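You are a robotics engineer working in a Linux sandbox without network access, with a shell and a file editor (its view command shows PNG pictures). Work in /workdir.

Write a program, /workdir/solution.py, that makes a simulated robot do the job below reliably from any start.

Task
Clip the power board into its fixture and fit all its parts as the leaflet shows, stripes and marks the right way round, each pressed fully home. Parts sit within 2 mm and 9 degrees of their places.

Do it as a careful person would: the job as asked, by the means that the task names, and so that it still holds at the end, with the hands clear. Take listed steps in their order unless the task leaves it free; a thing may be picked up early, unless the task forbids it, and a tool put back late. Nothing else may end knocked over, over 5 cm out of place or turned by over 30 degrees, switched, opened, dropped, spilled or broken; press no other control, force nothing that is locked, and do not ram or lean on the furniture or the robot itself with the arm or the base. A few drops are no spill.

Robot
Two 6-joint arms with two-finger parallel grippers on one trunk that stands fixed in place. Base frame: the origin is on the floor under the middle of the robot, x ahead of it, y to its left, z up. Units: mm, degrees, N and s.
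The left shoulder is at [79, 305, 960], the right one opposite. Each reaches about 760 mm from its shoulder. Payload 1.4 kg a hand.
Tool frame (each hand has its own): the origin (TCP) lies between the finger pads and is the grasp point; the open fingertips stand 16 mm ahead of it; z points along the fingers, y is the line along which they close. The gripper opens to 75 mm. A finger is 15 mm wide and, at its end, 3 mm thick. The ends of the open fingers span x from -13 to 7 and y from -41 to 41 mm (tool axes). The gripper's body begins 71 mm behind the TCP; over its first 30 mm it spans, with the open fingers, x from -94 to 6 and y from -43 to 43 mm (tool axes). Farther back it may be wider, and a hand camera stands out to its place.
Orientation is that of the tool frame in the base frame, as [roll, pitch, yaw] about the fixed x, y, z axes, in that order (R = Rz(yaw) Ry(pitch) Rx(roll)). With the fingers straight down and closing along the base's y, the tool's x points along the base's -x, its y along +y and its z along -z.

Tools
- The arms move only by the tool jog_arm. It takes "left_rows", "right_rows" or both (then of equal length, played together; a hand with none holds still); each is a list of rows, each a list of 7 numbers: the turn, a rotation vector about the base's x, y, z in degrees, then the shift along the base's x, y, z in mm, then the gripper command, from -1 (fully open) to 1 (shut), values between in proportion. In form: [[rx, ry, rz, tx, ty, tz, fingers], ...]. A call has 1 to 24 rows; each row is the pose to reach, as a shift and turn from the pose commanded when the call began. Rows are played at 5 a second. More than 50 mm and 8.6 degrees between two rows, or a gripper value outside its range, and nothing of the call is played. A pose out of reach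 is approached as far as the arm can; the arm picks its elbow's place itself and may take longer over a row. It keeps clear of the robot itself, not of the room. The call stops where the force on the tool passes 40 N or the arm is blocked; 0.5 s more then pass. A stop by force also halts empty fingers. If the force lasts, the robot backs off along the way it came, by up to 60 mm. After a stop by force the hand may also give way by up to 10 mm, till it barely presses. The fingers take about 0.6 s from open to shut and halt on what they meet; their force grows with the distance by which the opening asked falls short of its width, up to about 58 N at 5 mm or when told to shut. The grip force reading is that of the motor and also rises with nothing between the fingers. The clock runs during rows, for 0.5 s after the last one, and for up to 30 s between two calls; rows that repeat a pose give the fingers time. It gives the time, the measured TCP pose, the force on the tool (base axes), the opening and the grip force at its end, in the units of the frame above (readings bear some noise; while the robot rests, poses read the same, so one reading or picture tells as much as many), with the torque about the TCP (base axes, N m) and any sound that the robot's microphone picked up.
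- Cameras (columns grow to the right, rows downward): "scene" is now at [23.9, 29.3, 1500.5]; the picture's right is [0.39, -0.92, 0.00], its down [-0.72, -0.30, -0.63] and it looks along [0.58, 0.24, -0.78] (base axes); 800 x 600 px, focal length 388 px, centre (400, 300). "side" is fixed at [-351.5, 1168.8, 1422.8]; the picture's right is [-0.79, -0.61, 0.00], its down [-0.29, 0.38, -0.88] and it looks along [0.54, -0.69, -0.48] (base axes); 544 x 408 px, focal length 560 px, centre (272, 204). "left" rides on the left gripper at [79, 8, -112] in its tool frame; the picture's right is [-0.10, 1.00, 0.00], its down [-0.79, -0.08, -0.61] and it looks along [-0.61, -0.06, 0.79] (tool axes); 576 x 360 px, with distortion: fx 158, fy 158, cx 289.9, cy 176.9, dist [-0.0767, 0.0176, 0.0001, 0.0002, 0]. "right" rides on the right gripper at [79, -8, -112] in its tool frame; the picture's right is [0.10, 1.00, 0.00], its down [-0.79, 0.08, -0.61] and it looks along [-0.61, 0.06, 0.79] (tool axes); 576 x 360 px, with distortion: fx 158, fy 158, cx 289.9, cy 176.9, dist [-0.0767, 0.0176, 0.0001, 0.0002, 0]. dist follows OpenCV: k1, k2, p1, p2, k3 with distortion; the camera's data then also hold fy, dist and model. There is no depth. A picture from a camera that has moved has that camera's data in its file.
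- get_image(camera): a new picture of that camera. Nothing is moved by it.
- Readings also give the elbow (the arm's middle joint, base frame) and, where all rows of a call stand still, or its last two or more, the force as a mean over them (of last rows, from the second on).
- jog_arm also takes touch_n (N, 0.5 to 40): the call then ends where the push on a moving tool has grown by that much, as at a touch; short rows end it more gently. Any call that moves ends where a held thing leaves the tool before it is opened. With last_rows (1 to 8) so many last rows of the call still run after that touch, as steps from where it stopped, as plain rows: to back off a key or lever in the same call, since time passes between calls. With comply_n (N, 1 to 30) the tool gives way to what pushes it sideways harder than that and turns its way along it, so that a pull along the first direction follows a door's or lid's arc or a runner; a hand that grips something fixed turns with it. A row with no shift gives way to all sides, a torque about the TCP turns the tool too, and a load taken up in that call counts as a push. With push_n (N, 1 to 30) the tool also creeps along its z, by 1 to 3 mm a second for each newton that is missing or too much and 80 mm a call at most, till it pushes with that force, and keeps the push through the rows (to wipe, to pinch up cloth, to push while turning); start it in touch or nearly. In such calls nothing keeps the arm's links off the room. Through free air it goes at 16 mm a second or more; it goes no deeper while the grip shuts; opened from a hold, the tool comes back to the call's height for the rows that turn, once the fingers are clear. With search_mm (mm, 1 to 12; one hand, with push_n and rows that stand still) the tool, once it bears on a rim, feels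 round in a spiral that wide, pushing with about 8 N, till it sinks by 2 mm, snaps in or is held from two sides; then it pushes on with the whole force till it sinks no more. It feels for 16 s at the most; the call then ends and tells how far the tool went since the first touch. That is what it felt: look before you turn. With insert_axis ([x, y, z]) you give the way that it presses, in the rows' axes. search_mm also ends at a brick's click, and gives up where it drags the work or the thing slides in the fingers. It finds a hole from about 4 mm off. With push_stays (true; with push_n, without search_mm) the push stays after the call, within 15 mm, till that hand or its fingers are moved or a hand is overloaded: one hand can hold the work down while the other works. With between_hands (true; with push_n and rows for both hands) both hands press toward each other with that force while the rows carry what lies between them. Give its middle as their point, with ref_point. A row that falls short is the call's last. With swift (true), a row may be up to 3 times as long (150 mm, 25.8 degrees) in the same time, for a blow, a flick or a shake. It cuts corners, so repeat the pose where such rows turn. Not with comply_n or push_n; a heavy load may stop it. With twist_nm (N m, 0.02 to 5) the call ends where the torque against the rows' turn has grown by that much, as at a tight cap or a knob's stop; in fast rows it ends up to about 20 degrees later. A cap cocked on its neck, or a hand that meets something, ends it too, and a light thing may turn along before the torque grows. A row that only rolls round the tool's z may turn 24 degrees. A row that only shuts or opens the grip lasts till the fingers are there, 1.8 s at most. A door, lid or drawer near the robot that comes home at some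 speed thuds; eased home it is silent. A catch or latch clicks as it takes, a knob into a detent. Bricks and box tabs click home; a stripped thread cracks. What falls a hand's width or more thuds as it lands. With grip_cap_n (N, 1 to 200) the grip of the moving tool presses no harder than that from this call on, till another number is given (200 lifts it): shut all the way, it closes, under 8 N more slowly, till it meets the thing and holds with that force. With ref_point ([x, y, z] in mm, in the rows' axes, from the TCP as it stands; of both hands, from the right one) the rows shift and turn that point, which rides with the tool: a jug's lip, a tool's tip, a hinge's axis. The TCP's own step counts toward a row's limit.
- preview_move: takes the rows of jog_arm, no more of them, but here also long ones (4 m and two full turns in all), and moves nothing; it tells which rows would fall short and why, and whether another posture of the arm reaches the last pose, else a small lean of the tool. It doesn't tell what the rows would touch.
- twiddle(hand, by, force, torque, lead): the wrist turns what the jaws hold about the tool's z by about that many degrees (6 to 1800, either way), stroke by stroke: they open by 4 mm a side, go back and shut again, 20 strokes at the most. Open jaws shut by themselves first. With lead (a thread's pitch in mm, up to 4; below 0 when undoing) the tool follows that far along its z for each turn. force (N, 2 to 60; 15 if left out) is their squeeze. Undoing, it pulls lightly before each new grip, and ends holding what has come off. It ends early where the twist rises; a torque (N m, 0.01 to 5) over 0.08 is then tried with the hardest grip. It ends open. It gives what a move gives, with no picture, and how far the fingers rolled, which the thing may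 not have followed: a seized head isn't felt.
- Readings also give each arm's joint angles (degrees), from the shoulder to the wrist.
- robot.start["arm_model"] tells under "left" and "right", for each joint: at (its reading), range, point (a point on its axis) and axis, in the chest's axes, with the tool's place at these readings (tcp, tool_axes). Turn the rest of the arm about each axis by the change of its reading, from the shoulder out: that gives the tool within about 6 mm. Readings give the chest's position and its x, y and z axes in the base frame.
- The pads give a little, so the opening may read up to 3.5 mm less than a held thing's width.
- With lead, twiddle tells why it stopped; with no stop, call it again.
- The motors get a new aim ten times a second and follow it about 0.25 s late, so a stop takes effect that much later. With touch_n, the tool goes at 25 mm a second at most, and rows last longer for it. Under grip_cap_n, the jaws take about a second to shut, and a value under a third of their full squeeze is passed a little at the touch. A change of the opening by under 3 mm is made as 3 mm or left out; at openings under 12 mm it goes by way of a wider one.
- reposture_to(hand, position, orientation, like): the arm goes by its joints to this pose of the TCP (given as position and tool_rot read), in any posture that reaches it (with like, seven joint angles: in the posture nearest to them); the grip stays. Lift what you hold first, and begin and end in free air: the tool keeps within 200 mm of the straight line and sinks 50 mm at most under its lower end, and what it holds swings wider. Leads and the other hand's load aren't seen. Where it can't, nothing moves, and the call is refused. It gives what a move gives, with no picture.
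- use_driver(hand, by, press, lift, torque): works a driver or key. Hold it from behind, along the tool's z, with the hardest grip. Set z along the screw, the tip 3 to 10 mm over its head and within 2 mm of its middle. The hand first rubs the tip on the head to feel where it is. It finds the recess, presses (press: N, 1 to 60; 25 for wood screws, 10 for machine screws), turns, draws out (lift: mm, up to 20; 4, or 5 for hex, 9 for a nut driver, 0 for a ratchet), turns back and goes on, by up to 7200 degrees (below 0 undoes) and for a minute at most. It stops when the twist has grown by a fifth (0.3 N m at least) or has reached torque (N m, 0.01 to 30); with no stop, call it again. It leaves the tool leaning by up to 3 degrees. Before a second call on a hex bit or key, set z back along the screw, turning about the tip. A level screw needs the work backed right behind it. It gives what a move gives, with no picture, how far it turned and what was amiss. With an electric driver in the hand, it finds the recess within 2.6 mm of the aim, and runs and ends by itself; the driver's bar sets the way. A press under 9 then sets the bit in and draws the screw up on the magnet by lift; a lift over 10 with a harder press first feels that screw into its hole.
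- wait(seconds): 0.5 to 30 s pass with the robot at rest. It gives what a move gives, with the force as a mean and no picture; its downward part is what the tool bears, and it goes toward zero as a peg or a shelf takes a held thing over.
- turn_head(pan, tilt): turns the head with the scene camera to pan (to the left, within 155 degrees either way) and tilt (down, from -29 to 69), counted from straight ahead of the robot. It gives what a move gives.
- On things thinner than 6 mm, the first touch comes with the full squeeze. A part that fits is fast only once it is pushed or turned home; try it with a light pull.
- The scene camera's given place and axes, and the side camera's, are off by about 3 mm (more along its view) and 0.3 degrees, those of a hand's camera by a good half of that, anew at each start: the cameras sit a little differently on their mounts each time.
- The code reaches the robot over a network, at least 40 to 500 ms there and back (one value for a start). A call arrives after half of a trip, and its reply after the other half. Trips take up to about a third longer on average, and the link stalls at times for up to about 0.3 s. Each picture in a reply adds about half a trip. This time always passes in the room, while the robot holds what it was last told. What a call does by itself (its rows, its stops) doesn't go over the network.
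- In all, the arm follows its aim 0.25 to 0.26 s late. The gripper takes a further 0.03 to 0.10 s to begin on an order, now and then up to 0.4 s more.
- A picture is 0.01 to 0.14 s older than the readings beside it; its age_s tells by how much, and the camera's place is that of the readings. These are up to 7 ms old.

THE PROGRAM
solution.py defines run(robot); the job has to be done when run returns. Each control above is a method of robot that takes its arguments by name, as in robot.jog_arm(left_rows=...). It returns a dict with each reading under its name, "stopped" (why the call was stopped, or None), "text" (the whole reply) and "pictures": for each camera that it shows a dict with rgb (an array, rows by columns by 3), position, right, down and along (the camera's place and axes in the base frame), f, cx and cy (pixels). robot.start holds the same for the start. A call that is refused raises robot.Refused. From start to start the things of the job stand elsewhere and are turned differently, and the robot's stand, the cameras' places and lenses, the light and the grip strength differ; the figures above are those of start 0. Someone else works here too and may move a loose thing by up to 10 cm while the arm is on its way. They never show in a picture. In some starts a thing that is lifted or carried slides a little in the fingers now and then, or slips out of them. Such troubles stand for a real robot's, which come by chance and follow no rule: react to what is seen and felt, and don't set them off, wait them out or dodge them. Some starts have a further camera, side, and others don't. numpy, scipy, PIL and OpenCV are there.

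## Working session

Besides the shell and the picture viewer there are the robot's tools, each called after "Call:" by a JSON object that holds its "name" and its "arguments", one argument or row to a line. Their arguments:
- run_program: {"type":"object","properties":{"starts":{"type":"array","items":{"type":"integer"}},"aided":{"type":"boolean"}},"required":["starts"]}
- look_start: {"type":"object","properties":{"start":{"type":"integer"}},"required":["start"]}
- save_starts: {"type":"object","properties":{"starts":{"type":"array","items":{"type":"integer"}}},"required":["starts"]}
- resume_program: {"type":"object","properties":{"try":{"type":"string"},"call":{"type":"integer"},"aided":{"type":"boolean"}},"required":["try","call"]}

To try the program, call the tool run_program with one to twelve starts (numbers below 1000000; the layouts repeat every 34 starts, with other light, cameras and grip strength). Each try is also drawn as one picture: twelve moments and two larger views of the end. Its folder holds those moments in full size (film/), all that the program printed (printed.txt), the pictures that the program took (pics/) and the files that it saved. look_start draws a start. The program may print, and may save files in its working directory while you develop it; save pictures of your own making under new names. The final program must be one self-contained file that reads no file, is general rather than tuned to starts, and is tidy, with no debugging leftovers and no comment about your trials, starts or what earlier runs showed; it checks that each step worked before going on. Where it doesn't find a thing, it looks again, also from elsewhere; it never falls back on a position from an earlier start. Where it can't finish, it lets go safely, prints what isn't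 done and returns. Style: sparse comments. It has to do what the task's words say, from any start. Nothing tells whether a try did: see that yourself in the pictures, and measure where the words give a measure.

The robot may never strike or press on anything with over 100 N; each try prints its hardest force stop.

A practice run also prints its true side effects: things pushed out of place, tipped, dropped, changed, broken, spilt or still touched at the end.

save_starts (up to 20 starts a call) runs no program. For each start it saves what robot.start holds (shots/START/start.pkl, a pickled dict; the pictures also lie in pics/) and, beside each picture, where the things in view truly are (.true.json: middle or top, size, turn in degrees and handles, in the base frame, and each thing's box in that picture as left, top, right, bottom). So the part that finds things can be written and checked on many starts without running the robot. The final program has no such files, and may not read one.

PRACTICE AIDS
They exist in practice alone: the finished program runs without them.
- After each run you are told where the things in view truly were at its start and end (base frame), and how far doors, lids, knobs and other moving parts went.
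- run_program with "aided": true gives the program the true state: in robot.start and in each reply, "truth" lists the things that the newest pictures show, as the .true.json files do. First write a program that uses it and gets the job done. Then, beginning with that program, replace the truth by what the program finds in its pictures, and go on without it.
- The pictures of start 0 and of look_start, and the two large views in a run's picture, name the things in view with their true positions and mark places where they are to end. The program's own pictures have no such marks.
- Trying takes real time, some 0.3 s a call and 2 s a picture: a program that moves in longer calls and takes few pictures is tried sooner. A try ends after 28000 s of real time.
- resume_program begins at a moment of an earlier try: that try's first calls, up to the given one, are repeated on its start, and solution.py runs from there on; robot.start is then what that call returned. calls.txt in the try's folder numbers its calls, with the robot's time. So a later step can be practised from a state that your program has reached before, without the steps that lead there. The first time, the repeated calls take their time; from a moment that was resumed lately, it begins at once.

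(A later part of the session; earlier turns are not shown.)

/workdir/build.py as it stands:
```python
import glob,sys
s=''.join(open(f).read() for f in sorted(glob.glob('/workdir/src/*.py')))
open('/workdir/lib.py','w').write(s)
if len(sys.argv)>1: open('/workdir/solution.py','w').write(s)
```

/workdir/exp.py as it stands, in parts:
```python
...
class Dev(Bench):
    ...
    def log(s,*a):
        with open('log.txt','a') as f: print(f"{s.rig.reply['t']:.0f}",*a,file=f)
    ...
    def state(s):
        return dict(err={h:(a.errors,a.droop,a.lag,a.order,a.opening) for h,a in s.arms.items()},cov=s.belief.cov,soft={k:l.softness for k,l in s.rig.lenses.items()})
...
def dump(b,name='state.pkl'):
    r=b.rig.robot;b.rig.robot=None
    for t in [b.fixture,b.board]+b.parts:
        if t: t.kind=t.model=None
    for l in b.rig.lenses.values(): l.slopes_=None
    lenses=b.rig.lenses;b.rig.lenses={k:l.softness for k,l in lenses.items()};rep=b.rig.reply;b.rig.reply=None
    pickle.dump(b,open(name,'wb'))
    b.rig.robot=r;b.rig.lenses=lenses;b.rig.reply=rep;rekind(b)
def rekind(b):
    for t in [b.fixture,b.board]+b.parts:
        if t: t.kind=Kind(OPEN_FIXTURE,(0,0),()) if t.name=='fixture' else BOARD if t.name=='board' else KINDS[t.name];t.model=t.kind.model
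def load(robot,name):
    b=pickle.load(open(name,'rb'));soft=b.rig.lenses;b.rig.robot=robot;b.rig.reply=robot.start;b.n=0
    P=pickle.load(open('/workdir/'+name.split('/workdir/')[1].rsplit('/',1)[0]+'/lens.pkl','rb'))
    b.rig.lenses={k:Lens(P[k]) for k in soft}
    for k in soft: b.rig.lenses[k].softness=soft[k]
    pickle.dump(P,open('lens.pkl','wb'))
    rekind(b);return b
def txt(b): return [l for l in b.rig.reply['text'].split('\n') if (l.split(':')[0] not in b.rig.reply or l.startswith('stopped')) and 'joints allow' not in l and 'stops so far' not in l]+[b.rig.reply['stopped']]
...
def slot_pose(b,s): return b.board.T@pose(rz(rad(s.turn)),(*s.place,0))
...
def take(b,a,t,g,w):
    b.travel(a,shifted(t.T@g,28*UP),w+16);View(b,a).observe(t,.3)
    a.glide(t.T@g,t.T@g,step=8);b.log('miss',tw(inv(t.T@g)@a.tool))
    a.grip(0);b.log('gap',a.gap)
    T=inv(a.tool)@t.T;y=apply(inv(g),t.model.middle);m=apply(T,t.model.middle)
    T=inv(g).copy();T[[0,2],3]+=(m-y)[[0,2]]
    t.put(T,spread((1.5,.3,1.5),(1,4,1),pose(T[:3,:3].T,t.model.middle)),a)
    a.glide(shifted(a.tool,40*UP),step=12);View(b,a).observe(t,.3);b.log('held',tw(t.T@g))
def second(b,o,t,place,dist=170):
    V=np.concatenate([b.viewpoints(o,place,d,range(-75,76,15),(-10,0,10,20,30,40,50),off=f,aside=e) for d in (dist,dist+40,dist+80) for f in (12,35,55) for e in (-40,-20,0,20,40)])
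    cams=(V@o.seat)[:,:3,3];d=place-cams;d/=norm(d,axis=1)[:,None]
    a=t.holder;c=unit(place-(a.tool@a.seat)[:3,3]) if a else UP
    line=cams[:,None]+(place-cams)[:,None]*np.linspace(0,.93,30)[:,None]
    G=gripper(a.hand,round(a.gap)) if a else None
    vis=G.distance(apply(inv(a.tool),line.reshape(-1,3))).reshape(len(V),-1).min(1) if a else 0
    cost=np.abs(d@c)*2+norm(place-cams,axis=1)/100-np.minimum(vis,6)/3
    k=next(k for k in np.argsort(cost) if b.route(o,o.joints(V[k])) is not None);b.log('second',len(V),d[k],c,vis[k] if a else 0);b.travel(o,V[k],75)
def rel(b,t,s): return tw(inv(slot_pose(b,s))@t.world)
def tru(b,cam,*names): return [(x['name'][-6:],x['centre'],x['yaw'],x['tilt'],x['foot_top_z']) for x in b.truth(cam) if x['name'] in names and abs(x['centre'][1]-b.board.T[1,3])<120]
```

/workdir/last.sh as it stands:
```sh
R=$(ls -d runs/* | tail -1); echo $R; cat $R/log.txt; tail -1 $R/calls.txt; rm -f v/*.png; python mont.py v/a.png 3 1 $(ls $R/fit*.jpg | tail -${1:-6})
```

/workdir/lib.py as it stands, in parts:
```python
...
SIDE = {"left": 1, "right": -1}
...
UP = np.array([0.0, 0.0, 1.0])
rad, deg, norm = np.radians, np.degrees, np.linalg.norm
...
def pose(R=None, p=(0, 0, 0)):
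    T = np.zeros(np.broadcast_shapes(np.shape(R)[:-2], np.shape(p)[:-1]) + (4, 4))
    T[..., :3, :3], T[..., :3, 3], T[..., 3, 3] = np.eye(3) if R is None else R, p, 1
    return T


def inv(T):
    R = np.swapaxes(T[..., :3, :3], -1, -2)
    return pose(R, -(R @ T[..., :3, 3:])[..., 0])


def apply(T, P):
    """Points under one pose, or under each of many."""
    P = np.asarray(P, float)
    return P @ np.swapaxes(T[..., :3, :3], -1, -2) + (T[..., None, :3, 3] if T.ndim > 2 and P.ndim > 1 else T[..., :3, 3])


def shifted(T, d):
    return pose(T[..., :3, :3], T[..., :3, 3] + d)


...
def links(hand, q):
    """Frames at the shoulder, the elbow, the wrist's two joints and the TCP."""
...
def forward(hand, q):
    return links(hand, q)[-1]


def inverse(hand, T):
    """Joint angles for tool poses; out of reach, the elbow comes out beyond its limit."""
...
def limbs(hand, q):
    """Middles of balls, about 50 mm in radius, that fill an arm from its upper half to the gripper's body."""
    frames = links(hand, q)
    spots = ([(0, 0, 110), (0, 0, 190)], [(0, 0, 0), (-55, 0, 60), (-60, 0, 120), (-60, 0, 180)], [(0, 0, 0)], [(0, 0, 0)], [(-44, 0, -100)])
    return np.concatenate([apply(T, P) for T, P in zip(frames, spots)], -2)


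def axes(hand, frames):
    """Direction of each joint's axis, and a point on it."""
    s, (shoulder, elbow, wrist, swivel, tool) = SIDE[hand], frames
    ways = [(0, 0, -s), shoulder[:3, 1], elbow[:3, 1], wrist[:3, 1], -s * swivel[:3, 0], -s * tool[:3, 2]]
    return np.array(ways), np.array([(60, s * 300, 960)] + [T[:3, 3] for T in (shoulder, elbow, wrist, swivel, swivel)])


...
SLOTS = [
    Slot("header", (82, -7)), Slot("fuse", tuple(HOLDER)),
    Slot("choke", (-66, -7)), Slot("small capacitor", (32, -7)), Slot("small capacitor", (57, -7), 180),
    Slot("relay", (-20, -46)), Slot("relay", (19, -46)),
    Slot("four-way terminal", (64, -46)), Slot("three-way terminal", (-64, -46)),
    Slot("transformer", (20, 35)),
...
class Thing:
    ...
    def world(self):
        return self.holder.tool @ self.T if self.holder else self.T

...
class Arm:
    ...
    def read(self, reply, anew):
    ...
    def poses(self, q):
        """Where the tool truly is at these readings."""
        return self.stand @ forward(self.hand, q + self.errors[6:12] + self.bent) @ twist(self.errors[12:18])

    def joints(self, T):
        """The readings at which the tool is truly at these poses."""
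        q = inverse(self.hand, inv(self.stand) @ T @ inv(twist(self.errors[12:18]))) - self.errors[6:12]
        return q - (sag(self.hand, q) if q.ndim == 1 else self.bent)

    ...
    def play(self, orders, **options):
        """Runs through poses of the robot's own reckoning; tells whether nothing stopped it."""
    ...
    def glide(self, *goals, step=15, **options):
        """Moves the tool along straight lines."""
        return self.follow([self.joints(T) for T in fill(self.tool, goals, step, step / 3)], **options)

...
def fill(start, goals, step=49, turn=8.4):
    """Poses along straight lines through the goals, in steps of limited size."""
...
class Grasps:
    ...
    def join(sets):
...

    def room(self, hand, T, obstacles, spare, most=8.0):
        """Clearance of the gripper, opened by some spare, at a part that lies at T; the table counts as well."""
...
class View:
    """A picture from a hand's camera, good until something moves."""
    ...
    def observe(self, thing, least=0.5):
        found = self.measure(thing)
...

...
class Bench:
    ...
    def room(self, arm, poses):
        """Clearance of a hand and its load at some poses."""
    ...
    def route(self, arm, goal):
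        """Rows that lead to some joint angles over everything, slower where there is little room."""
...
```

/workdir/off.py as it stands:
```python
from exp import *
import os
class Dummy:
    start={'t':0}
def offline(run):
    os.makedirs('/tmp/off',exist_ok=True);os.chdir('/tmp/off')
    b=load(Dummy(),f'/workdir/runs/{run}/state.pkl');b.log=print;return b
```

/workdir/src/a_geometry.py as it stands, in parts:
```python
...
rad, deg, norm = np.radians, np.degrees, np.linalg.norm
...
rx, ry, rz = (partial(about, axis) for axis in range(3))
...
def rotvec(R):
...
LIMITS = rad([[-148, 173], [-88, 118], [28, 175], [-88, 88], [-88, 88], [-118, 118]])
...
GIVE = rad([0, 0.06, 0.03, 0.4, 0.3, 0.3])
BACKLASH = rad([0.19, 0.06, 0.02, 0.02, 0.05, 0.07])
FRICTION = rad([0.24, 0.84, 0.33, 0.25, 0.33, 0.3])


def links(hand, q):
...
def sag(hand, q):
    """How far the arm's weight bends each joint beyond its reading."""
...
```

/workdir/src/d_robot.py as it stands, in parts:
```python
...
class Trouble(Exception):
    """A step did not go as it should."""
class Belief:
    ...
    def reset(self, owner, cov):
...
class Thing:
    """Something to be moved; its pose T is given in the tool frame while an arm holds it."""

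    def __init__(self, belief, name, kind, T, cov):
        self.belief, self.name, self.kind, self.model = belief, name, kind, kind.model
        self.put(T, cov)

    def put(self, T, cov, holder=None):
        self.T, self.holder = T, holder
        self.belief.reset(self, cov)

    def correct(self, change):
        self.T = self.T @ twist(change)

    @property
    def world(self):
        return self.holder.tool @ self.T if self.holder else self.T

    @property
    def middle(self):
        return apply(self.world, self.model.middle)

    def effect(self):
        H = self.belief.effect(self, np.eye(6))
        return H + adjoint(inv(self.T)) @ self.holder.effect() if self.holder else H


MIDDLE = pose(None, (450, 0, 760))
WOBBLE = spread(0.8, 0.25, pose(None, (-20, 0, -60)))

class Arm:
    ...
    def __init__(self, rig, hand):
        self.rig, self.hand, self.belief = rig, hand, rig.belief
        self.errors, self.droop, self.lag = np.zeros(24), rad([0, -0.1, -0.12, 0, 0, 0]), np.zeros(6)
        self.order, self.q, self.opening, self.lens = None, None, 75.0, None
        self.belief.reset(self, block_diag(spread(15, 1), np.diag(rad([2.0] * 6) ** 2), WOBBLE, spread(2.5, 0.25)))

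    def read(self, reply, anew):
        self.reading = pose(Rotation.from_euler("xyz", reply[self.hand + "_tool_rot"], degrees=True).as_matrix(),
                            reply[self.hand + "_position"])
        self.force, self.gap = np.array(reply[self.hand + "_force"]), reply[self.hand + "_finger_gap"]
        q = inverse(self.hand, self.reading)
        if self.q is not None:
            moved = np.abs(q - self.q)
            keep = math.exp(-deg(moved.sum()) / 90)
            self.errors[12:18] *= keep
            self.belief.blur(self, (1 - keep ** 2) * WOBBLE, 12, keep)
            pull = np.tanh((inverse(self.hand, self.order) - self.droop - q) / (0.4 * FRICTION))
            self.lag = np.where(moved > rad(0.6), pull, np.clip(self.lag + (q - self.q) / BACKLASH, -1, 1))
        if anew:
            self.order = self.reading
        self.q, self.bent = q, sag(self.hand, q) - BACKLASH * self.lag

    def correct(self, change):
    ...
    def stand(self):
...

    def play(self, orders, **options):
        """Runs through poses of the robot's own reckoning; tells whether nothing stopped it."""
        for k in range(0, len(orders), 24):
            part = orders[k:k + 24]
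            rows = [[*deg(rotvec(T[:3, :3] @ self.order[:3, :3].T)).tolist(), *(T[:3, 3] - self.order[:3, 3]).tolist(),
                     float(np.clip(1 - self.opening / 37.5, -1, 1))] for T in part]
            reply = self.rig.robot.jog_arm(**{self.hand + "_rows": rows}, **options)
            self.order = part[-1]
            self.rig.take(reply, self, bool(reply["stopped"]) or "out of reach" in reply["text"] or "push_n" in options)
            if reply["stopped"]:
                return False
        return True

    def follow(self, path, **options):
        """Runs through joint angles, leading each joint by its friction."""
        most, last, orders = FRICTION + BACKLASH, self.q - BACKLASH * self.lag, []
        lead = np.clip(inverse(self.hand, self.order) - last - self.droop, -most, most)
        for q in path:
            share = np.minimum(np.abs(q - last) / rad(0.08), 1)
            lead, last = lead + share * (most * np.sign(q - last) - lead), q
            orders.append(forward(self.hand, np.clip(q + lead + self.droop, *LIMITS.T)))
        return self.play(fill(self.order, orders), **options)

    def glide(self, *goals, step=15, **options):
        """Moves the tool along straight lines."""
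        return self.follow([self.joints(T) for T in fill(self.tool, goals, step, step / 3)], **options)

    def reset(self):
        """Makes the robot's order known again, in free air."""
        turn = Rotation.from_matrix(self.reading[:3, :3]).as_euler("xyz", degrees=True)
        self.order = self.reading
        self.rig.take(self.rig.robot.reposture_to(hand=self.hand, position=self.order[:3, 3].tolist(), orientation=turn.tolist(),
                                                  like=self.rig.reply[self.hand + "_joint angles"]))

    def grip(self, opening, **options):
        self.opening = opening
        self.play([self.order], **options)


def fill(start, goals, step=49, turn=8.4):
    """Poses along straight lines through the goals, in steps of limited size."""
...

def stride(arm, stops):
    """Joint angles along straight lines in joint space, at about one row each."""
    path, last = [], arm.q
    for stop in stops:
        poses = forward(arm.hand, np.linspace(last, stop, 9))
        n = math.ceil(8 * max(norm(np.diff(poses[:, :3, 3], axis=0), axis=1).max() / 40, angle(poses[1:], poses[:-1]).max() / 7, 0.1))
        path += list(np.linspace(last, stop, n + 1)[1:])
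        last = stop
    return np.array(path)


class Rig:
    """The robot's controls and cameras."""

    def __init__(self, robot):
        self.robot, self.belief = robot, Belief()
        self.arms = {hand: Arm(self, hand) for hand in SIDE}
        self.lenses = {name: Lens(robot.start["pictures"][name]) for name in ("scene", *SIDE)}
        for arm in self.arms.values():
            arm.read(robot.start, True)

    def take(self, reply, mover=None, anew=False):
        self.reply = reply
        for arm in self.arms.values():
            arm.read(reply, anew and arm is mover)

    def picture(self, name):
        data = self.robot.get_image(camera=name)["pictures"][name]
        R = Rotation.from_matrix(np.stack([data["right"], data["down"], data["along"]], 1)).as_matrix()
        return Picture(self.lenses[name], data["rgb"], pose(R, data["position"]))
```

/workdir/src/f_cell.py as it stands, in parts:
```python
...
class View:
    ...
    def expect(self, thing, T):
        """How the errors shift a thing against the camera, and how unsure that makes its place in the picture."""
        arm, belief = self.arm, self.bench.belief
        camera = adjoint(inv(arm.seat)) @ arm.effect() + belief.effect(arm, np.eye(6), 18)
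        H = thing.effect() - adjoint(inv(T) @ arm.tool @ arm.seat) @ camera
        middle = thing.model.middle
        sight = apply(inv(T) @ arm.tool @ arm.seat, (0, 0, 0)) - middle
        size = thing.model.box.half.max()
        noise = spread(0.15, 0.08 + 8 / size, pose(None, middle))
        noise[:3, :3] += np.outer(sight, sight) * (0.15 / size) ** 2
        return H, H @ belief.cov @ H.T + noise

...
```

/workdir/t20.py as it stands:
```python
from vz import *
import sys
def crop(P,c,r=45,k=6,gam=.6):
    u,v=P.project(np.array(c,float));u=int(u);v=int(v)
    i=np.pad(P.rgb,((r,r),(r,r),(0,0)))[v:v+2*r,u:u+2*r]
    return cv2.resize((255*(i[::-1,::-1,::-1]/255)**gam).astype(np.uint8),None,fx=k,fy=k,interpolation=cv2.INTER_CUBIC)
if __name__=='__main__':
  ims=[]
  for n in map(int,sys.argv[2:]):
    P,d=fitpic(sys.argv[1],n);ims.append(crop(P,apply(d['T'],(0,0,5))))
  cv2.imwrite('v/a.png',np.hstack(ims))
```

```bash
cd /workdir && python - <<'EOF'
s=open('exp.py').read()
s=s.replace("cost=np.abs(d@c)*2+","o.opening=75;cost=np.maximum(0,(place[1]-V[:,1,3])*SIDE[o.hand]+60)/30+np.abs(d@c)*1+")
open('exp.py','w').write(s)
EOF
python - <<'EOF'
from off import *
b=offline('017_start17');o=b.arms['left'];t=b.parts[0]
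def travel(o,V,g):
    print(V[:3,3],V[:3,2],deg(o.joints(V)),norm((V@o.seat)[:3,3]-t.middle));p=b.route(o,o.joints(V));print(len(p));print(np.c_[deg(p),o.poses(p)[:,:3,3],b.room(o,o.poses(p))][::6])
b.travel=travel
second(b,o,t,t.world[:3,3]-5*UP)
EOF
```

```text
second 81 [ 0.53 -0.65 -0.54] [ 0.06  0.84 -0.54] 6.144886105937303
[363.71  99.42 803.27] [ 0.17 -0.   -0.98] [ 33.4   31.07 106.03  33.89   6.33  30.98] 240.59427915998106
17
[[-66.97  12.73  87.2   70.04   0.55   2.8  194.35 599.52 992.23  40.  ]
 [-27.75  19.89  94.56  55.92   2.81  13.81 377.83 460.91 921.54  40.  ]
 [  9.79  26.76 101.6   42.39   4.97  24.35 420.44 234.81 849.38  40.  ]]
```

Call:
{"name": "resume_program", "arguments": {
  "try": "017_start17",
  "call": 134,
  "aided": true
}}

```text
start 17: the program ran to its end; ended at 266 s after 14 calls; force stops 0; side effects: pb relay2 is still touched; picture: runs/021_start17/film.png
truly, at the start (base frame, mm): power board middle [608.0, 369.0, 764.0], turned -36.0 degrees; signal header middle [605.0, -150.0, 746.0], turned 17.0 degrees; small capacitor middle [217.0, -422.0, 748.0], turned 177.0 degrees; small capacitor middle [251.0, -343.0, 748.0], turned -71.0 degrees; board relay middle [574.0, -304.0, 753.0], turned 47.0 degrees; board relay middle [525.0, -223.0, 753.0], turned -139.0 degrees; ring choke middle [318.0, 232.0, 756.0], turned -114.0 degrees; transformer middle [280.0, -301.0, 760.0], turned -69.0 degrees; three-way terminal middle [331.0, 23.0, 747.0], turned 63.0 degrees; four-way terminal middle [442.0, -216.0, 747.0], turned 20.0 degrees; large capacitor middle [274.0, -38.0, 752.0], turned -55.0 degrees; large capacitor middle [296.0, 126.0, 752.0], turned -107.0 degrees; finned regulator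 middle [599.0, -404.0, 751.0], turned -30.0 degrees; cartridge fuse middle [270.0, -229.0, 745.0], turned 95.0 degrees; front right swing clip middle [402.0, -147.0, 759.0], turned to 0.0 degrees (shut 0.0, open 90.0); front left swing clip middle [435.0, 68.0, 759.0], turned to 0.0 degrees (shut 0.0, open 90.0)
truly, at the end (base frame, mm): power board middle [450.0, -44.0, 760.0], turned -99.0 degrees; signal header middle [605.0, -150.0, 746.0], turned 17.0 degrees; small capacitor middle [217.0, -422.0, 748.0], turned 177.0 degrees; small capacitor middle [251.0, -343.0, 748.0], turned -71.0 degrees; board relay middle [574.0, -304.0, 753.0], turned 47.0 degrees; board relay middle [401.0, -56.0, 765.0], turned -98.0 degrees; ring choke middle [318.0, 232.0, 756.0], turned -114.0 degrees; transformer middle [280.0, -301.0, 760.0], turned -69.0 degrees; three-way terminal middle [331.0, 23.0, 747.0], turned 63.0 degrees; four-way terminal middle [442.0, -216.0, 747.0], turned 20.0 degrees; large capacitor middle [274.0, -38.0, 752.0], turned -55.0 degrees; large capacitor middle [296.0, 126.0, 752.0], turned -107.0 degrees; finned regulator middle [599.0, -404.0, 751.0], turned -30.0 degrees; cartridge fuse middle [270.0, -229.0, 745.0], turned 95.0 degrees; front right swing clip middle [406.0, -144.0, 759.0], turned to 80.5 degrees (shut 0.0, open 90.0); front left swing clip middle [438.0, 64.0, 759.0], turned to 90.0 degrees (shut 0.0, open 90.0)
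truly, parts that move: front right swing clip turns from 0 (shut) to 90 (open) degrees: 0 at the start, 0 to 80.5 on the way, 80.5 at the end; front left swing clip turns from 0 (shut) to 90 (open) degrees: 0 at the start, 0 to 90 on the way, 90 at the end; back right swing clip turns from 0 (shut) to 90 (open) degrees: 90 at the start, 90 to 90 on the way, 90 at the end
```

```bash
cd /workdir && bash last.sh 4; python t20.py $(ls runs | tail -1) 16 18
```

```text
runs/021_start17
253 [-0.22 -2.77 16.8  -0.18 -1.36  0.34]
253 second 81 [ 0.53 -0.65 -0.54] [ 0.06  0.84 -0.54] 6.144886105937303
258 see 1 left board 0.79
258 see 2 left relay 0.82
258 rel [ 4.02 -2.53 19.31 -0.45 -1.67  0.76] hand [   8.76   -0.08   17.31 -173.12   -0.59   49.06] B [449.8  -43.43 752.9    0.25  -0.08 -98.64]
258 see 3 left board 0.8
258 see 4 left relay 0.82
258 rel [ 4.19 -2.46 19.45 -0.51 -1.99  0.88] hand [   8.88   -0.09   17.16 -173.05   -0.44   49.51] B [449.79 -43.42 752.9    0.27  -0.1  -98.63]
258 see 5 right board 0.58
258 see 6 right relay 0.48
258 rel [ 4.18 -2.44 19.37 -0.38 -2.1   0.75] hand [   8.93   -0.15   17.   -172.94   -0.61   49.59]
261 moved [ 1.39 -0.01  5.62 -0.21 -0.1   0.09]
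261 see 7 left board 0.77
261 see 8 left relay 0.75
261 rel [ 1.44 -0.01  5.6  -0.1  -0.16  0.12]
261 see 9 right board 0.54
261 see 10 right relay 0.61
261 rel [ 1.65  0.18  5.23 -0.09 -0.3   0.19]
263 moved [ 1.01  0.94  5.18  0.16 -0.08  0.19]
263 see 11 left board 0.77
263 see 12 left relay 0.78
263 rel [ 1.08  1.    5.32  0.17 -0.06  0.18]
263 see 13 right board 0.56
263 see 14 right relay 0.59
263 rel [ 1.09  1.05  5.22  0.21 -0.18  0.2 ]
264 moved [ 0.41 -0.1   5.18  0.07 -0.1   0.34]
264 see 15 left board 0.77
264 see 16 left relay 0.8
264 rel [ 0.59 -0.15  5.26  0.08 -0.1   0.38]
264 see 17 right board 0.54
264 see 18 right relay 0.67
264 rel [ 0.63 -0.28  5.07  0.1  -0.17  0.27]
264 [(' board', [450.0, -44.0, 760.0], -99.0, 0, [750.0, 771.0]), (' relay', [401.0, -56.0, 765.0], -98.0, 1, [752.0, 778.0])] [401.07 -55.89 757.75   0.24  -0.28 -98.34] [449.79 -43.4  752.92   0.32  -0.07 -98.61]
148 265.4 s get_image
```

View /workdir/v/a.png

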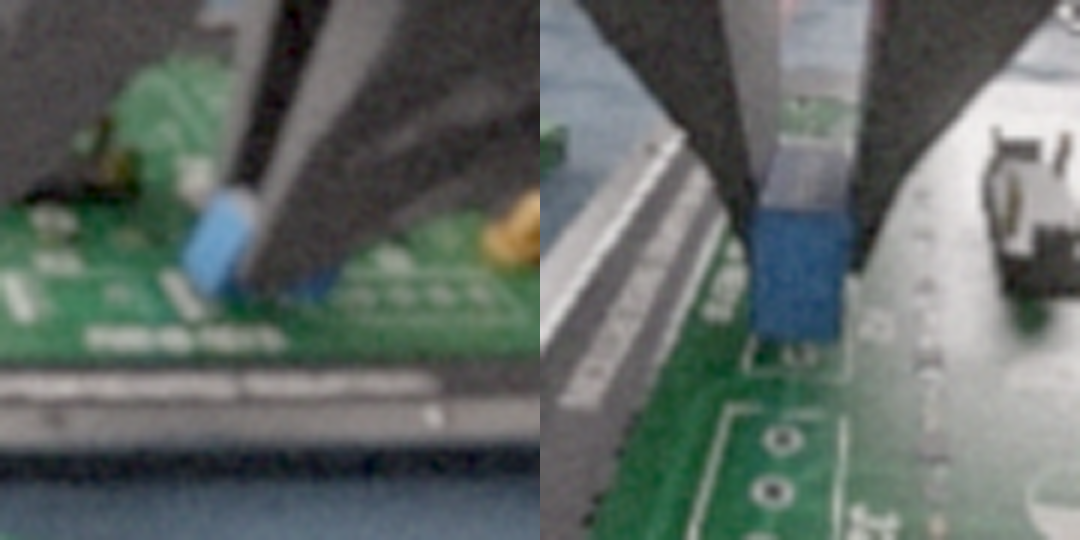

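```bash
cd /workdir && cat > solution.py <<'EOF'
import sys; sys.path.insert(0,'/workdir')
from exp import *
def run(robot):
    b=load(robot,'/workdir/runs/021_start17/state.pkl');a=b.arms['right'];o=b.arms['left'];B=b.board;t=b.parts[0];s=SLOTS[6]
    b.note=lambda *a:None
    def look():
        for w in (o,a):
            v=View(b,w);v.observe(B);v.observe(t,.3)
        return rel(b,t,s)
    def go(x,y,z,n=2,**k): a.glide(*[slot_pose(b,s)@pose(None,(x,y,z))@inv(t.T)]*n,step=k.pop('step',4),**k)
    for x,y in ((None,None),(0,0),(0,1),(0,-1),(1.5,0),(-1.5,0),(0,2),(0,-2),(1,1),(2.5,0)):
        if x is not None:
            go(x,y,14);go(x,y,8);r=rel(b,t,s);go(2*x-r[0],2*y-r[1],6)
        r0=look();f0=a.force
        T=a.order;a.play([shifted(T,-k*UP) for k in (3,6,9,12,15,15)]);r1=rel(b,t,s);f1=a.force
        b.log((x,y),r0,'->',r1[:3],look(),f1-f0)
        a.play([shifted(T,k*UP) for k in (-5,0,5,10,10)]);b.log('   up',rel(b,t,s)[:3],a.force-f0)
        if rel(b,t,s)[2]<5: break
    dump(b)
EOF
```

```text
(no output)
```

Call:
{"name": "resume_program", "arguments": {
  "try": "021_start17",
  "call": 148,
  "aided": false
}}

```text
start 17: the program crashed; ended at 288 s after 24 calls; force stops 0; side effects: pb relay2 is still touched; picture: runs/022_start17/film.png
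truly, at the start (base frame, mm): power board middle [608.0, 369.0, 764.0], turned -36.0 degrees; signal header middle [605.0, -150.0, 746.0], turned 17.0 degrees; small capacitor middle [217.0, -422.0, 748.0], turned 177.0 degrees; small capacitor middle [251.0, -343.0, 748.0], turned -71.0 degrees; board relay middle [574.0, -304.0, 753.0], turned 47.0 degrees; board relay middle [525.0, -223.0, 753.0], turned -139.0 degrees; ring choke middle [318.0, 232.0, 756.0], turned -114.0 degrees; transformer middle [280.0, -301.0, 760.0], turned -69.0 degrees; three-way terminal middle [331.0, 23.0, 747.0], turned 63.0 degrees; four-way terminal middle [442.0, -216.0, 747.0], turned 20.0 degrees; large capacitor middle [274.0, -38.0, 752.0], turned -55.0 degrees; large capacitor middle [296.0, 126.0, 752.0], turned -107.0 degrees; finned regulator middle [599.0, -404.0, 751.0], turned -30.0 degrees; cartridge fuse middle [270.0, -229.0, 745.0], turned 95.0 degrees; front right swing clip middle [402.0, -147.0, 759.0], turned to 0.0 degrees (shut 0.0, open 90.0); front left swing clip middle [435.0, 68.0, 759.0], turned to 0.0 degrees (shut 0.0, open 90.0)
truly, at the end (base frame, mm): power board middle [450.0, -44.0, 760.0], turned -99.0 degrees; signal header middle [605.0, -150.0, 746.0], turned 17.0 degrees; small capacitor middle [217.0, -422.0, 748.0], turned 177.0 degrees; small capacitor middle [251.0, -343.0, 748.0], turned -71.0 degrees; board relay middle [574.0, -304.0, 753.0], turned 47.0 degrees; board relay middle [401.0, -57.0, 763.0], turned -98.0 degrees; ring choke middle [318.0, 232.0, 756.0], turned -114.0 degrees; transformer middle [280.0, -301.0, 760.0], turned -69.0 degrees; three-way terminal middle [331.0, 23.0, 747.0], turned 63.0 degrees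; four-way terminal middle [442.0, -216.0, 747.0], turned 20.0 degrees; large capacitor middle [274.0, -38.0, 752.0], turned -55.0 degrees; large capacitor middle [296.0, 126.0, 752.0], turned -107.0 degrees; finned regulator middle [599.0, -404.0, 751.0], turned -30.0 degrees; cartridge fuse middle [270.0, -229.0, 745.0], turned 95.0 degrees; front right swing clip middle [406.0, -144.0, 759.0], turned to 80.5 degrees (shut 0.0, open 90.0); front left swing clip middle [438.0, 64.0, 759.0], turned to 90.0 degrees (shut 0.0, open 90.0)
truly, parts that move: front right swing clip turns from 0 (shut) to 90 (open) degrees: 0 at the start, 0 to 80.5 on the way, 80.5 at the end; front left swing clip turns from 0 (shut) to 90 (open) degrees: 0 at the start, 0 to 90 on the way, 90 at the end; back right swing clip turns from 0 (shut) to 90 (open) degrees: 90 at the start, 90 to 90 on the way, 90 at the end
Traceback (most recent call last):
  File "solution.py", line 19, in run
    dump(b)
    ~~~~^^^
  File "/workdir/exp.py", line 41, in dump
    pickle.dump(b,open(name,'wb'))
    ~~~~~~~~~~~^^^^^^^^^^^^^^^^^^^
AttributeError: Can't get local object 'run.<locals>.<lambda>'
```

```bash
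cd /workdir && cat runs/$(ls runs | tail -1)/log.txt
```

```text
268 (None, None) [ 0.71 -0.35  5.04  0.07 -0.17  0.29] -> [-0.18  0.62  0.9 ] [-0.34  0.43  0.68  0.5   0.35  0.5 ] [-1.8 -0.7  1.1]
271    up [ 3.49 -4.23 11.17] [-2.2 -0.2 -0.1]
277 (0, 0) [ 1.04  1.15  5.53 -0.01 -0.08 -0.  ] -> [-4.82  8.2   4.84] [-4.65  8.6   5.07  1.53  1.13 -0.05] [-0.5  0.   2.2]
280    up [1.85 0.86 9.72] [-1.5  1.  -1.3]
286 (0, 1) [ 1.04 -0.4   3.73 -0.12 -0.08  0.07] -> [ 0.23  0.62 -1.03] [-0.18  0.54 -0.84 -0.02  0.01  0.08] [-1.5 -1.6  7.6]
288    up [ 1.15 -0.36  3.24] [1.9 1.1 0.2]
```

```bash
cd /workdir && python - <<'EOF'
from vz import *
for run in ('009_start22','009_start7','009_start12'):
  L=pickle.load(open(f'runs/{run}/log.pkl','rb'))
  if run=='009_start22': print(len(L),L[0])
  for hand in SIDE:
    A=[];B=[]
    for h,n,qc,q,f,m,t in L:
        if h!=hand: continue
        q=np.array(q);qc=np.array(qc)
        fr=links(h,q);w,p=axes(h,fr);tcp=fr[-1][:3,3]
        tau=np.cross(w,tcp-p)@np.array(f)/1000+w@np.array(m)
        A.append(qc-q);B.append(tau)
    A=np.array(A);B=np.array(B)
    print(run,hand,len(A),'K',np.array([np.polyfit(A[:,j],B[:,j],1)[0] for j in range(6)]),'r',np.array([np.corrcoef(A[:,j],B[:,j])[0,1] for j in range(6)]),'sd',deg(A.std(0)))
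EOF
```

```text
90 ('left', 3, array([0.46, 0.57, 1.41, 0.76, 0.01, 0.11]), array([0.45, 0.59, 1.42, 0.76, 0.01, 0.11]), [-0.5, 0.2, -0.4], [0.03, 0.02, 0.01], 115.7)
009_start22 left 45 K [-11.3   -3.6  -33.75   5.82  -0.33  -1.48] r [-0.23 -0.21 -0.63  0.14 -0.02 -0.25] sd [0.28 0.89 0.4  0.35 0.34 0.27]
009_start22 right 45 K [  1.36  -4.88 -21.13 -12.49  -1.04  -1.38] r [ 0.02 -0.22 -0.37 -0.26 -0.07 -0.22] sd [0.22 0.82 0.4  0.33 0.36 0.27]
009_start7 left 45 K [-13.84  -3.34 -25.97  10.58  -1.35  -1.67] r [-0.28 -0.2  -0.49  0.22 -0.11 -0.35] sd [0.25 0.85 0.42 0.35 0.36 0.37]
009_start7 right 45 K [-16.    -1.78 -23.28  -6.91  -1.21  -1.91] r [-0.28 -0.12 -0.46 -0.16 -0.09 -0.3 ] sd [0.27 0.83 0.41 0.36 0.45 0.29]
009_start12 left 45 K [ -8.87  -8.77 -22.94 -11.59   1.83  -0.96] r [-0.13 -0.43 -0.46 -0.26  0.1  -0.14] sd [0.23 0.86 0.44 0.34 0.32 0.32]
009_start12 right 45 K [ -5.44   1.85 -18.36  -9.47  -4.82  -2.3 ] r [-0.12  0.12 -0.39 -0.19 -0.37 -0.38] sd [0.26 0.78 0.52 0.38 0.38 0.37]
```

```bash
cd /workdir && cat > solution.py <<'EOF'
import sys; sys.path.insert(0,'/workdir')
from exp import *
K=np.array([80,80,80,10,10,10.])
def run(robot):
    b=load(robot,'/workdir/runs/021_start17/state.pkl');a=b.arms['right'];o=b.arms['left'];B=b.board;t=b.parts[0];s=SLOTS[6];L=[]
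    def look():
        for w in (o,a):
            v=View(b,w);v.observe(B);v.observe(t,.3)
        return rel(b,t,s)
    def push(F,M=(0,0,0),see=False):
        w,p=axes(a.hand,links(a.hand,a.q));tip=apply(a.reading@t.T,(0,0,-2))
        tau=np.cross(w,tip-p)@np.array(F)/1000+w@np.array(M)
        T=forward(a.hand,a.q+tau/K+a.droop);a.play(fill(a.order,[T],10,2)+[T]*2)
        r=b.rig.reply;L.append((inverse(a.hand,a.order),a.q,r['right_force'],r['right_torque']))
        b.log(F,M,rel(b,t,s),'F',a.force,r['right_torque'],look()[:3] if see else '',[x for x in txt(b) if x and 'mean' not in x])
    for f in (2,3,5,8,12,16,20,25): push((0,0,-f),see=f in (3,12,25))
    for F in ((6,0,-20),(-6,0,-20),(0,6,-20),(0,-6,-20),(0,0,-20)): push(F)
    push((0,0,-10));push((0,0,0),see=True)
    b.log(tru(b,'left','power board','board relay'))
    pickle.dump(L,open('L.pkl','wb'));dump(b)
    for f in (2,4,7,10,14): push((0,0,f))
EOF
```

```text
(no output)
```

Call:
{"name": "resume_program", "arguments": {
  "try": "021_start17",
  "call": 148,
  "aided": true
}}

```text
start 17: the program ran to its end; ended at 308 s after 29 calls; force stops 0; side effects: pb relay2 is still touched; picture: runs/023_start17/film.png
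truly, at the start (base frame, mm): power board middle [608.0, 369.0, 764.0], turned -36.0 degrees; signal header middle [605.0, -150.0, 746.0], turned 17.0 degrees; small capacitor middle [217.0, -422.0, 748.0], turned 177.0 degrees; small capacitor middle [251.0, -343.0, 748.0], turned -71.0 degrees; board relay middle [574.0, -304.0, 753.0], turned 47.0 degrees; board relay middle [525.0, -223.0, 753.0], turned -139.0 degrees; ring choke middle [318.0, 232.0, 756.0], turned -114.0 degrees; transformer middle [280.0, -301.0, 760.0], turned -69.0 degrees; three-way terminal middle [331.0, 23.0, 747.0], turned 63.0 degrees; four-way terminal middle [442.0, -216.0, 747.0], turned 20.0 degrees; large capacitor middle [274.0, -38.0, 752.0], turned -55.0 degrees; large capacitor middle [296.0, 126.0, 752.0], turned -107.0 degrees; finned regulator middle [599.0, -404.0, 751.0], turned -30.0 degrees; cartridge fuse middle [270.0, -229.0, 745.0], turned 95.0 degrees; front right swing clip middle [402.0, -147.0, 759.0], turned to 0.0 degrees (shut 0.0, open 90.0); front left swing clip middle [435.0, 68.0, 759.0], turned to 0.0 degrees (shut 0.0, open 90.0)
truly, at the end (base frame, mm): power board middle [451.0, -44.0, 760.0], turned -99.0 degrees; signal header middle [605.0, -150.0, 746.0], turned 17.0 degrees; small capacitor middle [217.0, -422.0, 748.0], turned 177.0 degrees; small capacitor middle [251.0, -343.0, 748.0], turned -71.0 degrees; board relay middle [574.0, -304.0, 753.0], turned 47.0 degrees; board relay middle [453.0, -18.0, 818.0], turned -93.0 degrees; ring choke middle [318.0, 232.0, 756.0], turned -114.0 degrees; transformer middle [280.0, -301.0, 760.0], turned -69.0 degrees; three-way terminal middle [331.0, 23.0, 747.0], turned 63.0 degrees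; four-way terminal middle [442.0, -216.0, 747.0], turned 20.0 degrees; large capacitor middle [274.0, -38.0, 752.0], turned -55.0 degrees; large capacitor middle [296.0, 126.0, 752.0], turned -107.0 degrees; finned regulator middle [599.0, -404.0, 751.0], turned -30.0 degrees; cartridge fuse middle [270.0, -229.0, 745.0], turned 95.0 degrees; front left swing clip middle [438.0, 64.0, 759.0], turned to 90.0 degrees (shut 0.0, open 90.0); back left swing clip middle [494.0, 56.0, 759.0], turned to 90.0 degrees (shut 0.0, open 90.0)
truly, parts that move: front right swing clip turns from 0 (shut) to 90 (open) degrees: 0 at the start, 0 to 80.5 on the way, 80.5 at the end; front left swing clip turns from 0 (shut) to 90 (open) degrees: 0 at the start, 0 to 90 on the way, 90 at the end; back left swing clip turns from 0 (shut) to 90 (open) degrees: 90 at the start, 90 to 90 on the way, 90 at the end
```

```bash
cd /workdir && grep -v ' see ' runs/$(ls runs | tail -1)/log.txt
```

```text
267 (0, 0, -2) (0, 0, 0) [ 1.04 -0.76  3.93  0.22 -0.1   0.44] F [-0.3  0.3  0.4] [0.0, -0.04, 0.01]  []
268 (0, 0, -3) (0, 0, 0) [ 1.5  -1.18  2.38  0.21 -0.16  0.54] F [0.9 0.6 0.4] [-0.01, -0.05, -0.03] [ 1.16 -0.77  2.61] []
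271 (0, 0, -5) (0, 0, 0) [ 1.38 -0.75 -0.58  0.31 -0.21  0.91] F [0.8 2.2 3.7] [-0.07, 0.01, -0.04]  []
272 (0, 0, -8) (0, 0, 0) [ 1.9  -1.35 -1.41  0.13 -0.36  0.93] F [0.2 0.2 6.7] [-0.08, 0.07, -0.01]  []
274 (0, 0, -12) (0, 0, 0) [ 2.43 -2.41 -2.15 -0.08 -0.44  1.05] F [0.5 2.1 9.1] [-0.14, 0.09, -0.02] [ 1.64 -1.79 -2.05] []
276 (0, 0, -16) (0, 0, 0) [ 2.54 -2.86 -3.19 -0.41 -0.54  0.94] F [ 1.   1.7 14.5] [-0.18, 0.12, -0.03]  []
278 (0, 0, -20) (0, 0, 0) [ 3.31 -4.44 -4.45 -0.79 -0.68  0.98] F [ 1.7  1.5 18.4] [-0.2, 0.16, -0.06]  []
280 (0, 0, -25) (0, 0, 0) [ 4.56 -6.47 -6.28 -1.15 -0.83  0.98] F [ 2.4  2.2 22.8] [-0.23, 0.19, -0.03] [ 4.88 -8.06 -6.98] []
283 (6, 0, -20) (0, 0, 0) [ 2.93 -2.7  -5.25 -0.36 -0.48  0.62] F [-3.4 -0.1 21. ] [-0.25, 0.3, -0.01]  []
287 (-6, 0, -20) (0, 0, 0) [  2.52 -10.83  -6.08  -2.1   -0.32   1.13] F [ 5.3  1.9 17.8] [-0.17, -0.03, -0.05]  []
290 (0, 6, -20) (0, 0, 0) [-0.73 -5.7  -4.55 -1.    0.29  1.05] F [ 1.7 -3.8 17.5] [-0.3, 0.16, -0.01]  []
292 (0, -6, -20) (0, 0, 0) [ 5.16 -8.44 -6.95 -1.62 -0.86  0.79] F [ 1.4  6.7 18.1] [-0.12, 0.14, -0.06]  []
294 (0, 0, -20) (0, 0, 0) [ 4.26 -7.38 -6.78 -1.33 -0.61  0.79] F [ 1.4  0.6 18.7] [-0.21, 0.15, 0.01]  []
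296 (0, 0, -10) (0, 0, 0) [ 1.08 -4.42 -3.82 -0.62  0.18  0.89] F [ 0.3  0.1 11.3] [-0.14, 0.08, 0.03]  []
299 (0, 0, 0) (0, 0, 0) [-0.27 -1.95 -1.51 -0.09  0.63  0.91] F [ 0.4  0.2 -0.1] [-0.04, -0.02, 0.01] [-0.01 -0.6  -0.97] []
299 [(' board', [450.0, -44.0, 760.0], -99.0, 0, [750.0, 771.0]), (' relay', [401.0, -57.0, 760.0], -97.0, 1, [747.0, 773.0])]
301 (0, 0, 2) (0, 0, 0) [-1.5   0.98 -0.    0.31  0.89  1.23] F [-0.2  0.1 -0.9] [-0.02, -0.01, 0.02]  []
303 (0, 0, 4) (0, 0, 0) [-0.97  2.03  0.5   0.39  1.03  1.27] F [-1.7 -1.6 -1.1] [-0.04, 0.03, -0.03]  []
304 (0, 0, 7) (0, 0, 0) [-1.15  2.56  1.37  0.25  1.41  1.22] F [-1.4 -1.5 -0.7] [-0.03, 0.04, 0.01]  []
306 (0, 0, 10) (0, 0, 0) [-19.95  21.07  19.75   4.08   6.22   1.67] F [-0.6  0.  -1.5] [-0.06, 0.03, -0.03]  []
307 (0, 0, 14) (0, 0, 0) [-48.23  47.38  58.14  10.58  13.07   3.59] F [-0.6 -1.5 -1.5] [-0.04, 0.0, -0.04]  []
```

```bash
cd /workdir
python - <<'EOF'
from off import *
b=offline('021_start17');a=b.arms['right'];t=b.parts[0]
L=pickle.load(open('/workdir/runs/023_start17/L.pkl','rb'));K=np.array([80,80,80,10,10,10.])
for qc,q,F,M in L:
    a.q=q;fr=links('right',q);w,p=axes('right',fr);tau=-(np.cross(w,fr[-1][:3,3]-p)@np.array(F)/1000+w@np.array(M))
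    a.bent=sag('right',q)-BACKLASH*a.lag;r0=rel(b,t,SLOTS[6]);a.bent=a.bent-GIVE*tau
    print(np.array(F),r0[:3],rel(b,t,SLOTS[6])[:3],'tau',tau,K*(qc-q)-tau)
EOF
```

```text
[-0.3  0.3  0.4] [2.13 0.28 3.37] [1.99 0.34 3.49] tau [-0.19  0.18  0.1   0.04  0.07  0.02] [ 0.42  0.49 -0.34  0.26 -0.    0.11]
[0.9 0.6 0.4] [3.14 0.42 1.8 ] [2.67 1.05 2.16] tau [ 0.05  0.39  0.58  0.32 -0.04  0.04] [ 0.03  0.58 -0.26  0.01  0.13  0.06]
[0.8 2.2 3.7] [ 3.14 -0.03 -1.43] [ 1.73  1.26 -0.15] tau [-0.51  1.79  1.65  0.66  0.26  0.01] [ 0.38 -0.3  -1.07 -0.08 -0.11  0.12]
[0.2 0.2 6.7] [ 3.52 -0.34 -2.08] [ 2.25  0.9  -0.55] tau [-0.01  2.65  1.73  0.46  0.18 -0.  ] [-0.01  0.43  0.19  0.19  0.07  0.11]
[0.5 2.1 9.1] [ 4.58 -1.29 -2.98] [ 2.35  0.7  -0.63] tau [-0.57  3.79  2.79  0.88  0.44 -0.  ] [ 0.62  0.98 -0.08  0.09 -0.05  0.14]
[ 1.   1.7 14.5] [ 5.26 -2.63 -4.09] [ 2.05  0.46 -0.53] tau [-0.29  5.93  4.18  1.26  0.49  0.02] [ 0.18  0.35 -0.34 -0.01  0.01  0.09]
[ 1.7  1.5 18.4] [ 5.95 -4.39 -5.35] [ 1.97 -0.43 -0.91] tau [-0.02  7.51  5.28  1.58  0.52  0.01] [-0.04  0.33 -0.51 -0.06  0.14  0.13]
[ 2.4  2.2 22.8] [ 6.56 -6.83 -7.14] [ 1.45 -1.79 -1.58] tau [-0.1   9.36  6.68  2.04  0.7   0.06] [-0.09  0.48 -1.03 -0.14  0.13  0.09]
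[-3.4 -0.1 21. ] [ 5.6   0.44 -4.55] [ 2.81  2.35 -0.63] tau [-0.81  7.5   3.75  0.5   0.91 -0.21] [-0.36 -0.35 -0.86 -0.17  0.31  0.05]
[ 5.3  1.9 17.8] [  3.77 -10.32  -6.42] [-1.22 -4.64 -1.38] tau [0.77 8.02 6.59 2.42 0.16 0.25] [-0.11  0.88  0.3   0.28  0.01  0.17]
[ 1.7 -3.8 17.5] [ 0.3  -4.31 -3.96] [-2.04 -1.18 -0.45] tau [ 1.73  6.63  3.91  0.87 -0.25  0.08] [ 0.3   0.82 -0.3  -0.02  0.01  0.08]
[ 1.4  6.7 18.1] [ 8.25 -5.93 -7.29] [ 2.91 -1.47 -2.23] tau [-1.83  7.88  6.23  2.15  1.29 -0.03] [ 0.43  0.69 -0.38  0.07  0.19  0.17]
[ 1.4  0.6 18.7] [ 6.07 -5.4  -6.23] [ 2.32 -1.62 -1.9 ] tau [0.14 7.48 5.04 1.43 0.46 0.06] [-0.37  0.68 -0.48  0.13  0.21  0.05]
[ 0.3  0.1 11.3] [ 3.55 -1.63 -3.19] [ 1.43  0.47 -0.63] tau [0.01 4.45 2.86 0.78 0.3  0.05] [ 0.13 -0.   -0.59  0.13  0.06  0.07]
[ 0.4  0.2 -0.1] [ 2.23  0.81 -0.97] [ 2.14  1.01 -0.9 ] tau [ 0.02  0.04  0.15  0.09 -0.05  0.04] [ 0.06  0.36 -0.48  0.04  0.06  0.04]
```

```bash
cd /workdir && python - <<'EOF'
s=open('src/a_geometry.py').read()
s=s.replace('''FRICTION = rad([0.24, 0.84, 0.33, 0.25, 0.33, 0.3])
''','''FRICTION = rad([0.24, 0.84, 0.33, 0.25, 0.33, 0.3])
STIFFNESS = np.array([80.0, 80, 80, 10, 10, 10])
''')
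open('src/a_geometry.py','w').write(s)
s=open('src/d_robot.py').read()
s=s.replace('''        self.order, self.q, self.opening, self.lens = None, None, 75.0, None
''','''        self.order, self.q, self.opening, self.strain = None, None, 75.0, np.zeros(6)
''')
s=s.replace("inverse(self.hand, self.order) - self.droop - q) / (0.4 * FRICTION))","inverse(self.hand, self.order) - self.droop - self.strain / STIFFNESS - q) / (0.4 * FRICTION))")
s=s.replace("sag(self.hand, q) - BACKLASH * self.lag\n","sag(self.hand, q) - BACKLASH * self.lag - GIVE * self.strain\n")
a=s.index('    def play(self');b=s.index('    def reset(self):\n        """Makes')
s=s[:a]+'''    def play(self, orders, **options):
        """Runs through poses of the robot's own reckoning; tells whether nothing held it up."""
        for k in range(0, len(orders), 24):
            part = orders[k:k + 24]
            rows = [[*deg(rotvec(T[:3, :3] @ self.order[:3, :3].T)).tolist(), *(T[:3, 3] - self.order[:3, 3]).tolist(),
                     float(np.clip(1 - self.opening / 37.5, -1, 1))] for T in part]
            reply = self.rig.robot.jog_arm(**{self.hand + "_rows": rows}, **options)
            short = "out of reach" in reply["text"]
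            if reply["stopped"] or short:
                self.strain = np.zeros(6)
                self.rig.take(reply, self)
                if short:
                    self.reset()
                return False
            self.order = part[-1]
            self.rig.take(reply)
        return True

    def follow(self, path, push=0.0, at=None, **options):
        """Runs through joint angles, leading each joint by its friction, and comes to bear down on a point."""
        most, last, orders = FRICTION + BACKLASH, self.q - BACKLASH * self.lag - GIVE * self.strain, []
        give, before = GIVE + 1 / STIFFNESS, self.strain
        lead = np.clip(inverse(self.hand, self.order) - last - self.droop - give * before, -most, most)
        ways, points = axes(self.hand, links(self.hand, self.q + self.errors[6:12]))
        lever = apply(inv(self.stand), self.tip if at is None else at) - points
        self.strain = np.cross(ways, lever) @ (-push / 1000 * self.stand[2, :3])
        for q, strain in zip(path, np.linspace(before, self.strain, len(path) + 1)[1:]):
            share = np.minimum(np.abs(q - last) / rad(0.08), 1)
            lead, last = lead + share * (most * np.sign(q - last) - lead), q
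            orders.append(forward(self.hand, np.clip(q + lead + self.droop + give * strain, *(LIMITS + (0.005, -0.005)).T)))
        return self.play(fill(self.order, orders), **options)

    def glide(self, *goals, step=15, **options):
        """Moves the tool along straight lines."""
        return self.follow([self.joints(T) for T in fill(self.tool, goals, step, step / 3)], **options)

    def settle(self, goal, within=1.0, step=8):
        """Glides to a pose, and makes up for what friction leaves short."""
        for _ in range(4):
            if not self.glide(goal, step=step):
                raise Trouble(f"the {self.hand} hand was stopped")
            if norm(self.tip - apply(goal, TIP)) < within:
                break

    def bear(self, push, at=None):
        """Goes over to a downward force where the tool stands."""
        return self.follow([self.joints(self.tool)] * int(2 + max(push, 2 * norm(self.strain)) / 4), push, at)

'''+s[b:]
s=s.replace('''    @property
    def seat(self):''','''    @property
    def tip(self):
        return apply(self.tool, TIP)

    @property
    def seat(self):''')
s=s.replace('''    def take(self, reply, mover=None, anew=False):
        self.reply = reply
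        for arm in self.arms.values():
            arm.read(reply, anew and arm is mover)''','''    def take(self, reply, stopped=None):
        self.reply = reply
        for arm in self.arms.values():
            arm.read(reply, arm is stopped)''')
a=s.index('def stride');b=s.index('class Rig')
s=s[:a]+s[b:]
s=s.replace("MIDDLE = pose(None, (450, 0, 760))\n","TIP = np.array([0.0, 0.0, 12.0])\nMIDDLE = pose(None, (450, 0, 760))\n")
open('src/d_robot.py','w').write(s)
s=open('src/f_cell.py').read()
s=s.replace("(0.15 / size) ** 2","(0.3 / size) ** 2")
open('src/f_cell.py','w').write(s)
s=open('exp.py').read()
s=s.replace("    rekind(b);return b","    for a in b.arms.values(): a.__dict__.setdefault('strain',np.zeros(6))\n    rekind(b);return b")
open('exp.py','w').write(s)
EOF
python build.py
cat > solution.py <<'EOF'
import sys; sys.path.insert(0,'/workdir')
from exp import *
def run(robot):
    b=load(robot,'/workdir/runs/021_start17/state.pkl');a=b.arms['right'];o=b.arms['left'];B=b.board;t=b.parts[0];s=SLOTS[6]
    def at(x,y,z,w=0): return slot_pose(b,s)@pose(rz(rad(w)),(x,y,z))@inv(t.T)
    rng=np.random.default_rng(1)
    for n,(r,push) in enumerate([(r,p) for r in (1,2,3) for p in (3,5,3,5)]):
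        th=rng.uniform(0,6.28);x,y=r*math.cos(th),r*math.sin(th)
        a.glide(at(0,0,12),step=5);a.settle(at(x,y,8))
        if n%4==0:
            for w in (o,a):
                v=View(b,w);v.observe(B);v.observe(t,.3)
        a.glide(at(x,y,6),at(x,y,5),push=push,at=t.middle);tr=[rel(b,t,s)[:3]]
        for k in range(20):
            if tr[-1][2]<2.5: break
            rr=1.2+0.16*k;ph=2.4*k
            a.glide(at(x+rr*math.cos(ph),y+rr*math.sin(ph),min(tr[-1][2],5)),push=push,at=t.middle);tr.append(rel(b,t,s)[:3])
        b.log('r',r,'push',push,'n',len(tr),np.array([x,y]),' '.join('%.1f,%.1f,%.1f'%tuple(p) for p in tr[:8]+tr[8:][-1:]),a.force)
        a.bear(0)
        a.glide(at(0,0,14),step=4)
        if rel(b,t,s)[2]<7: a.glide(at(0,0,25),step=4)
EOF
```

```text
(no output)
```

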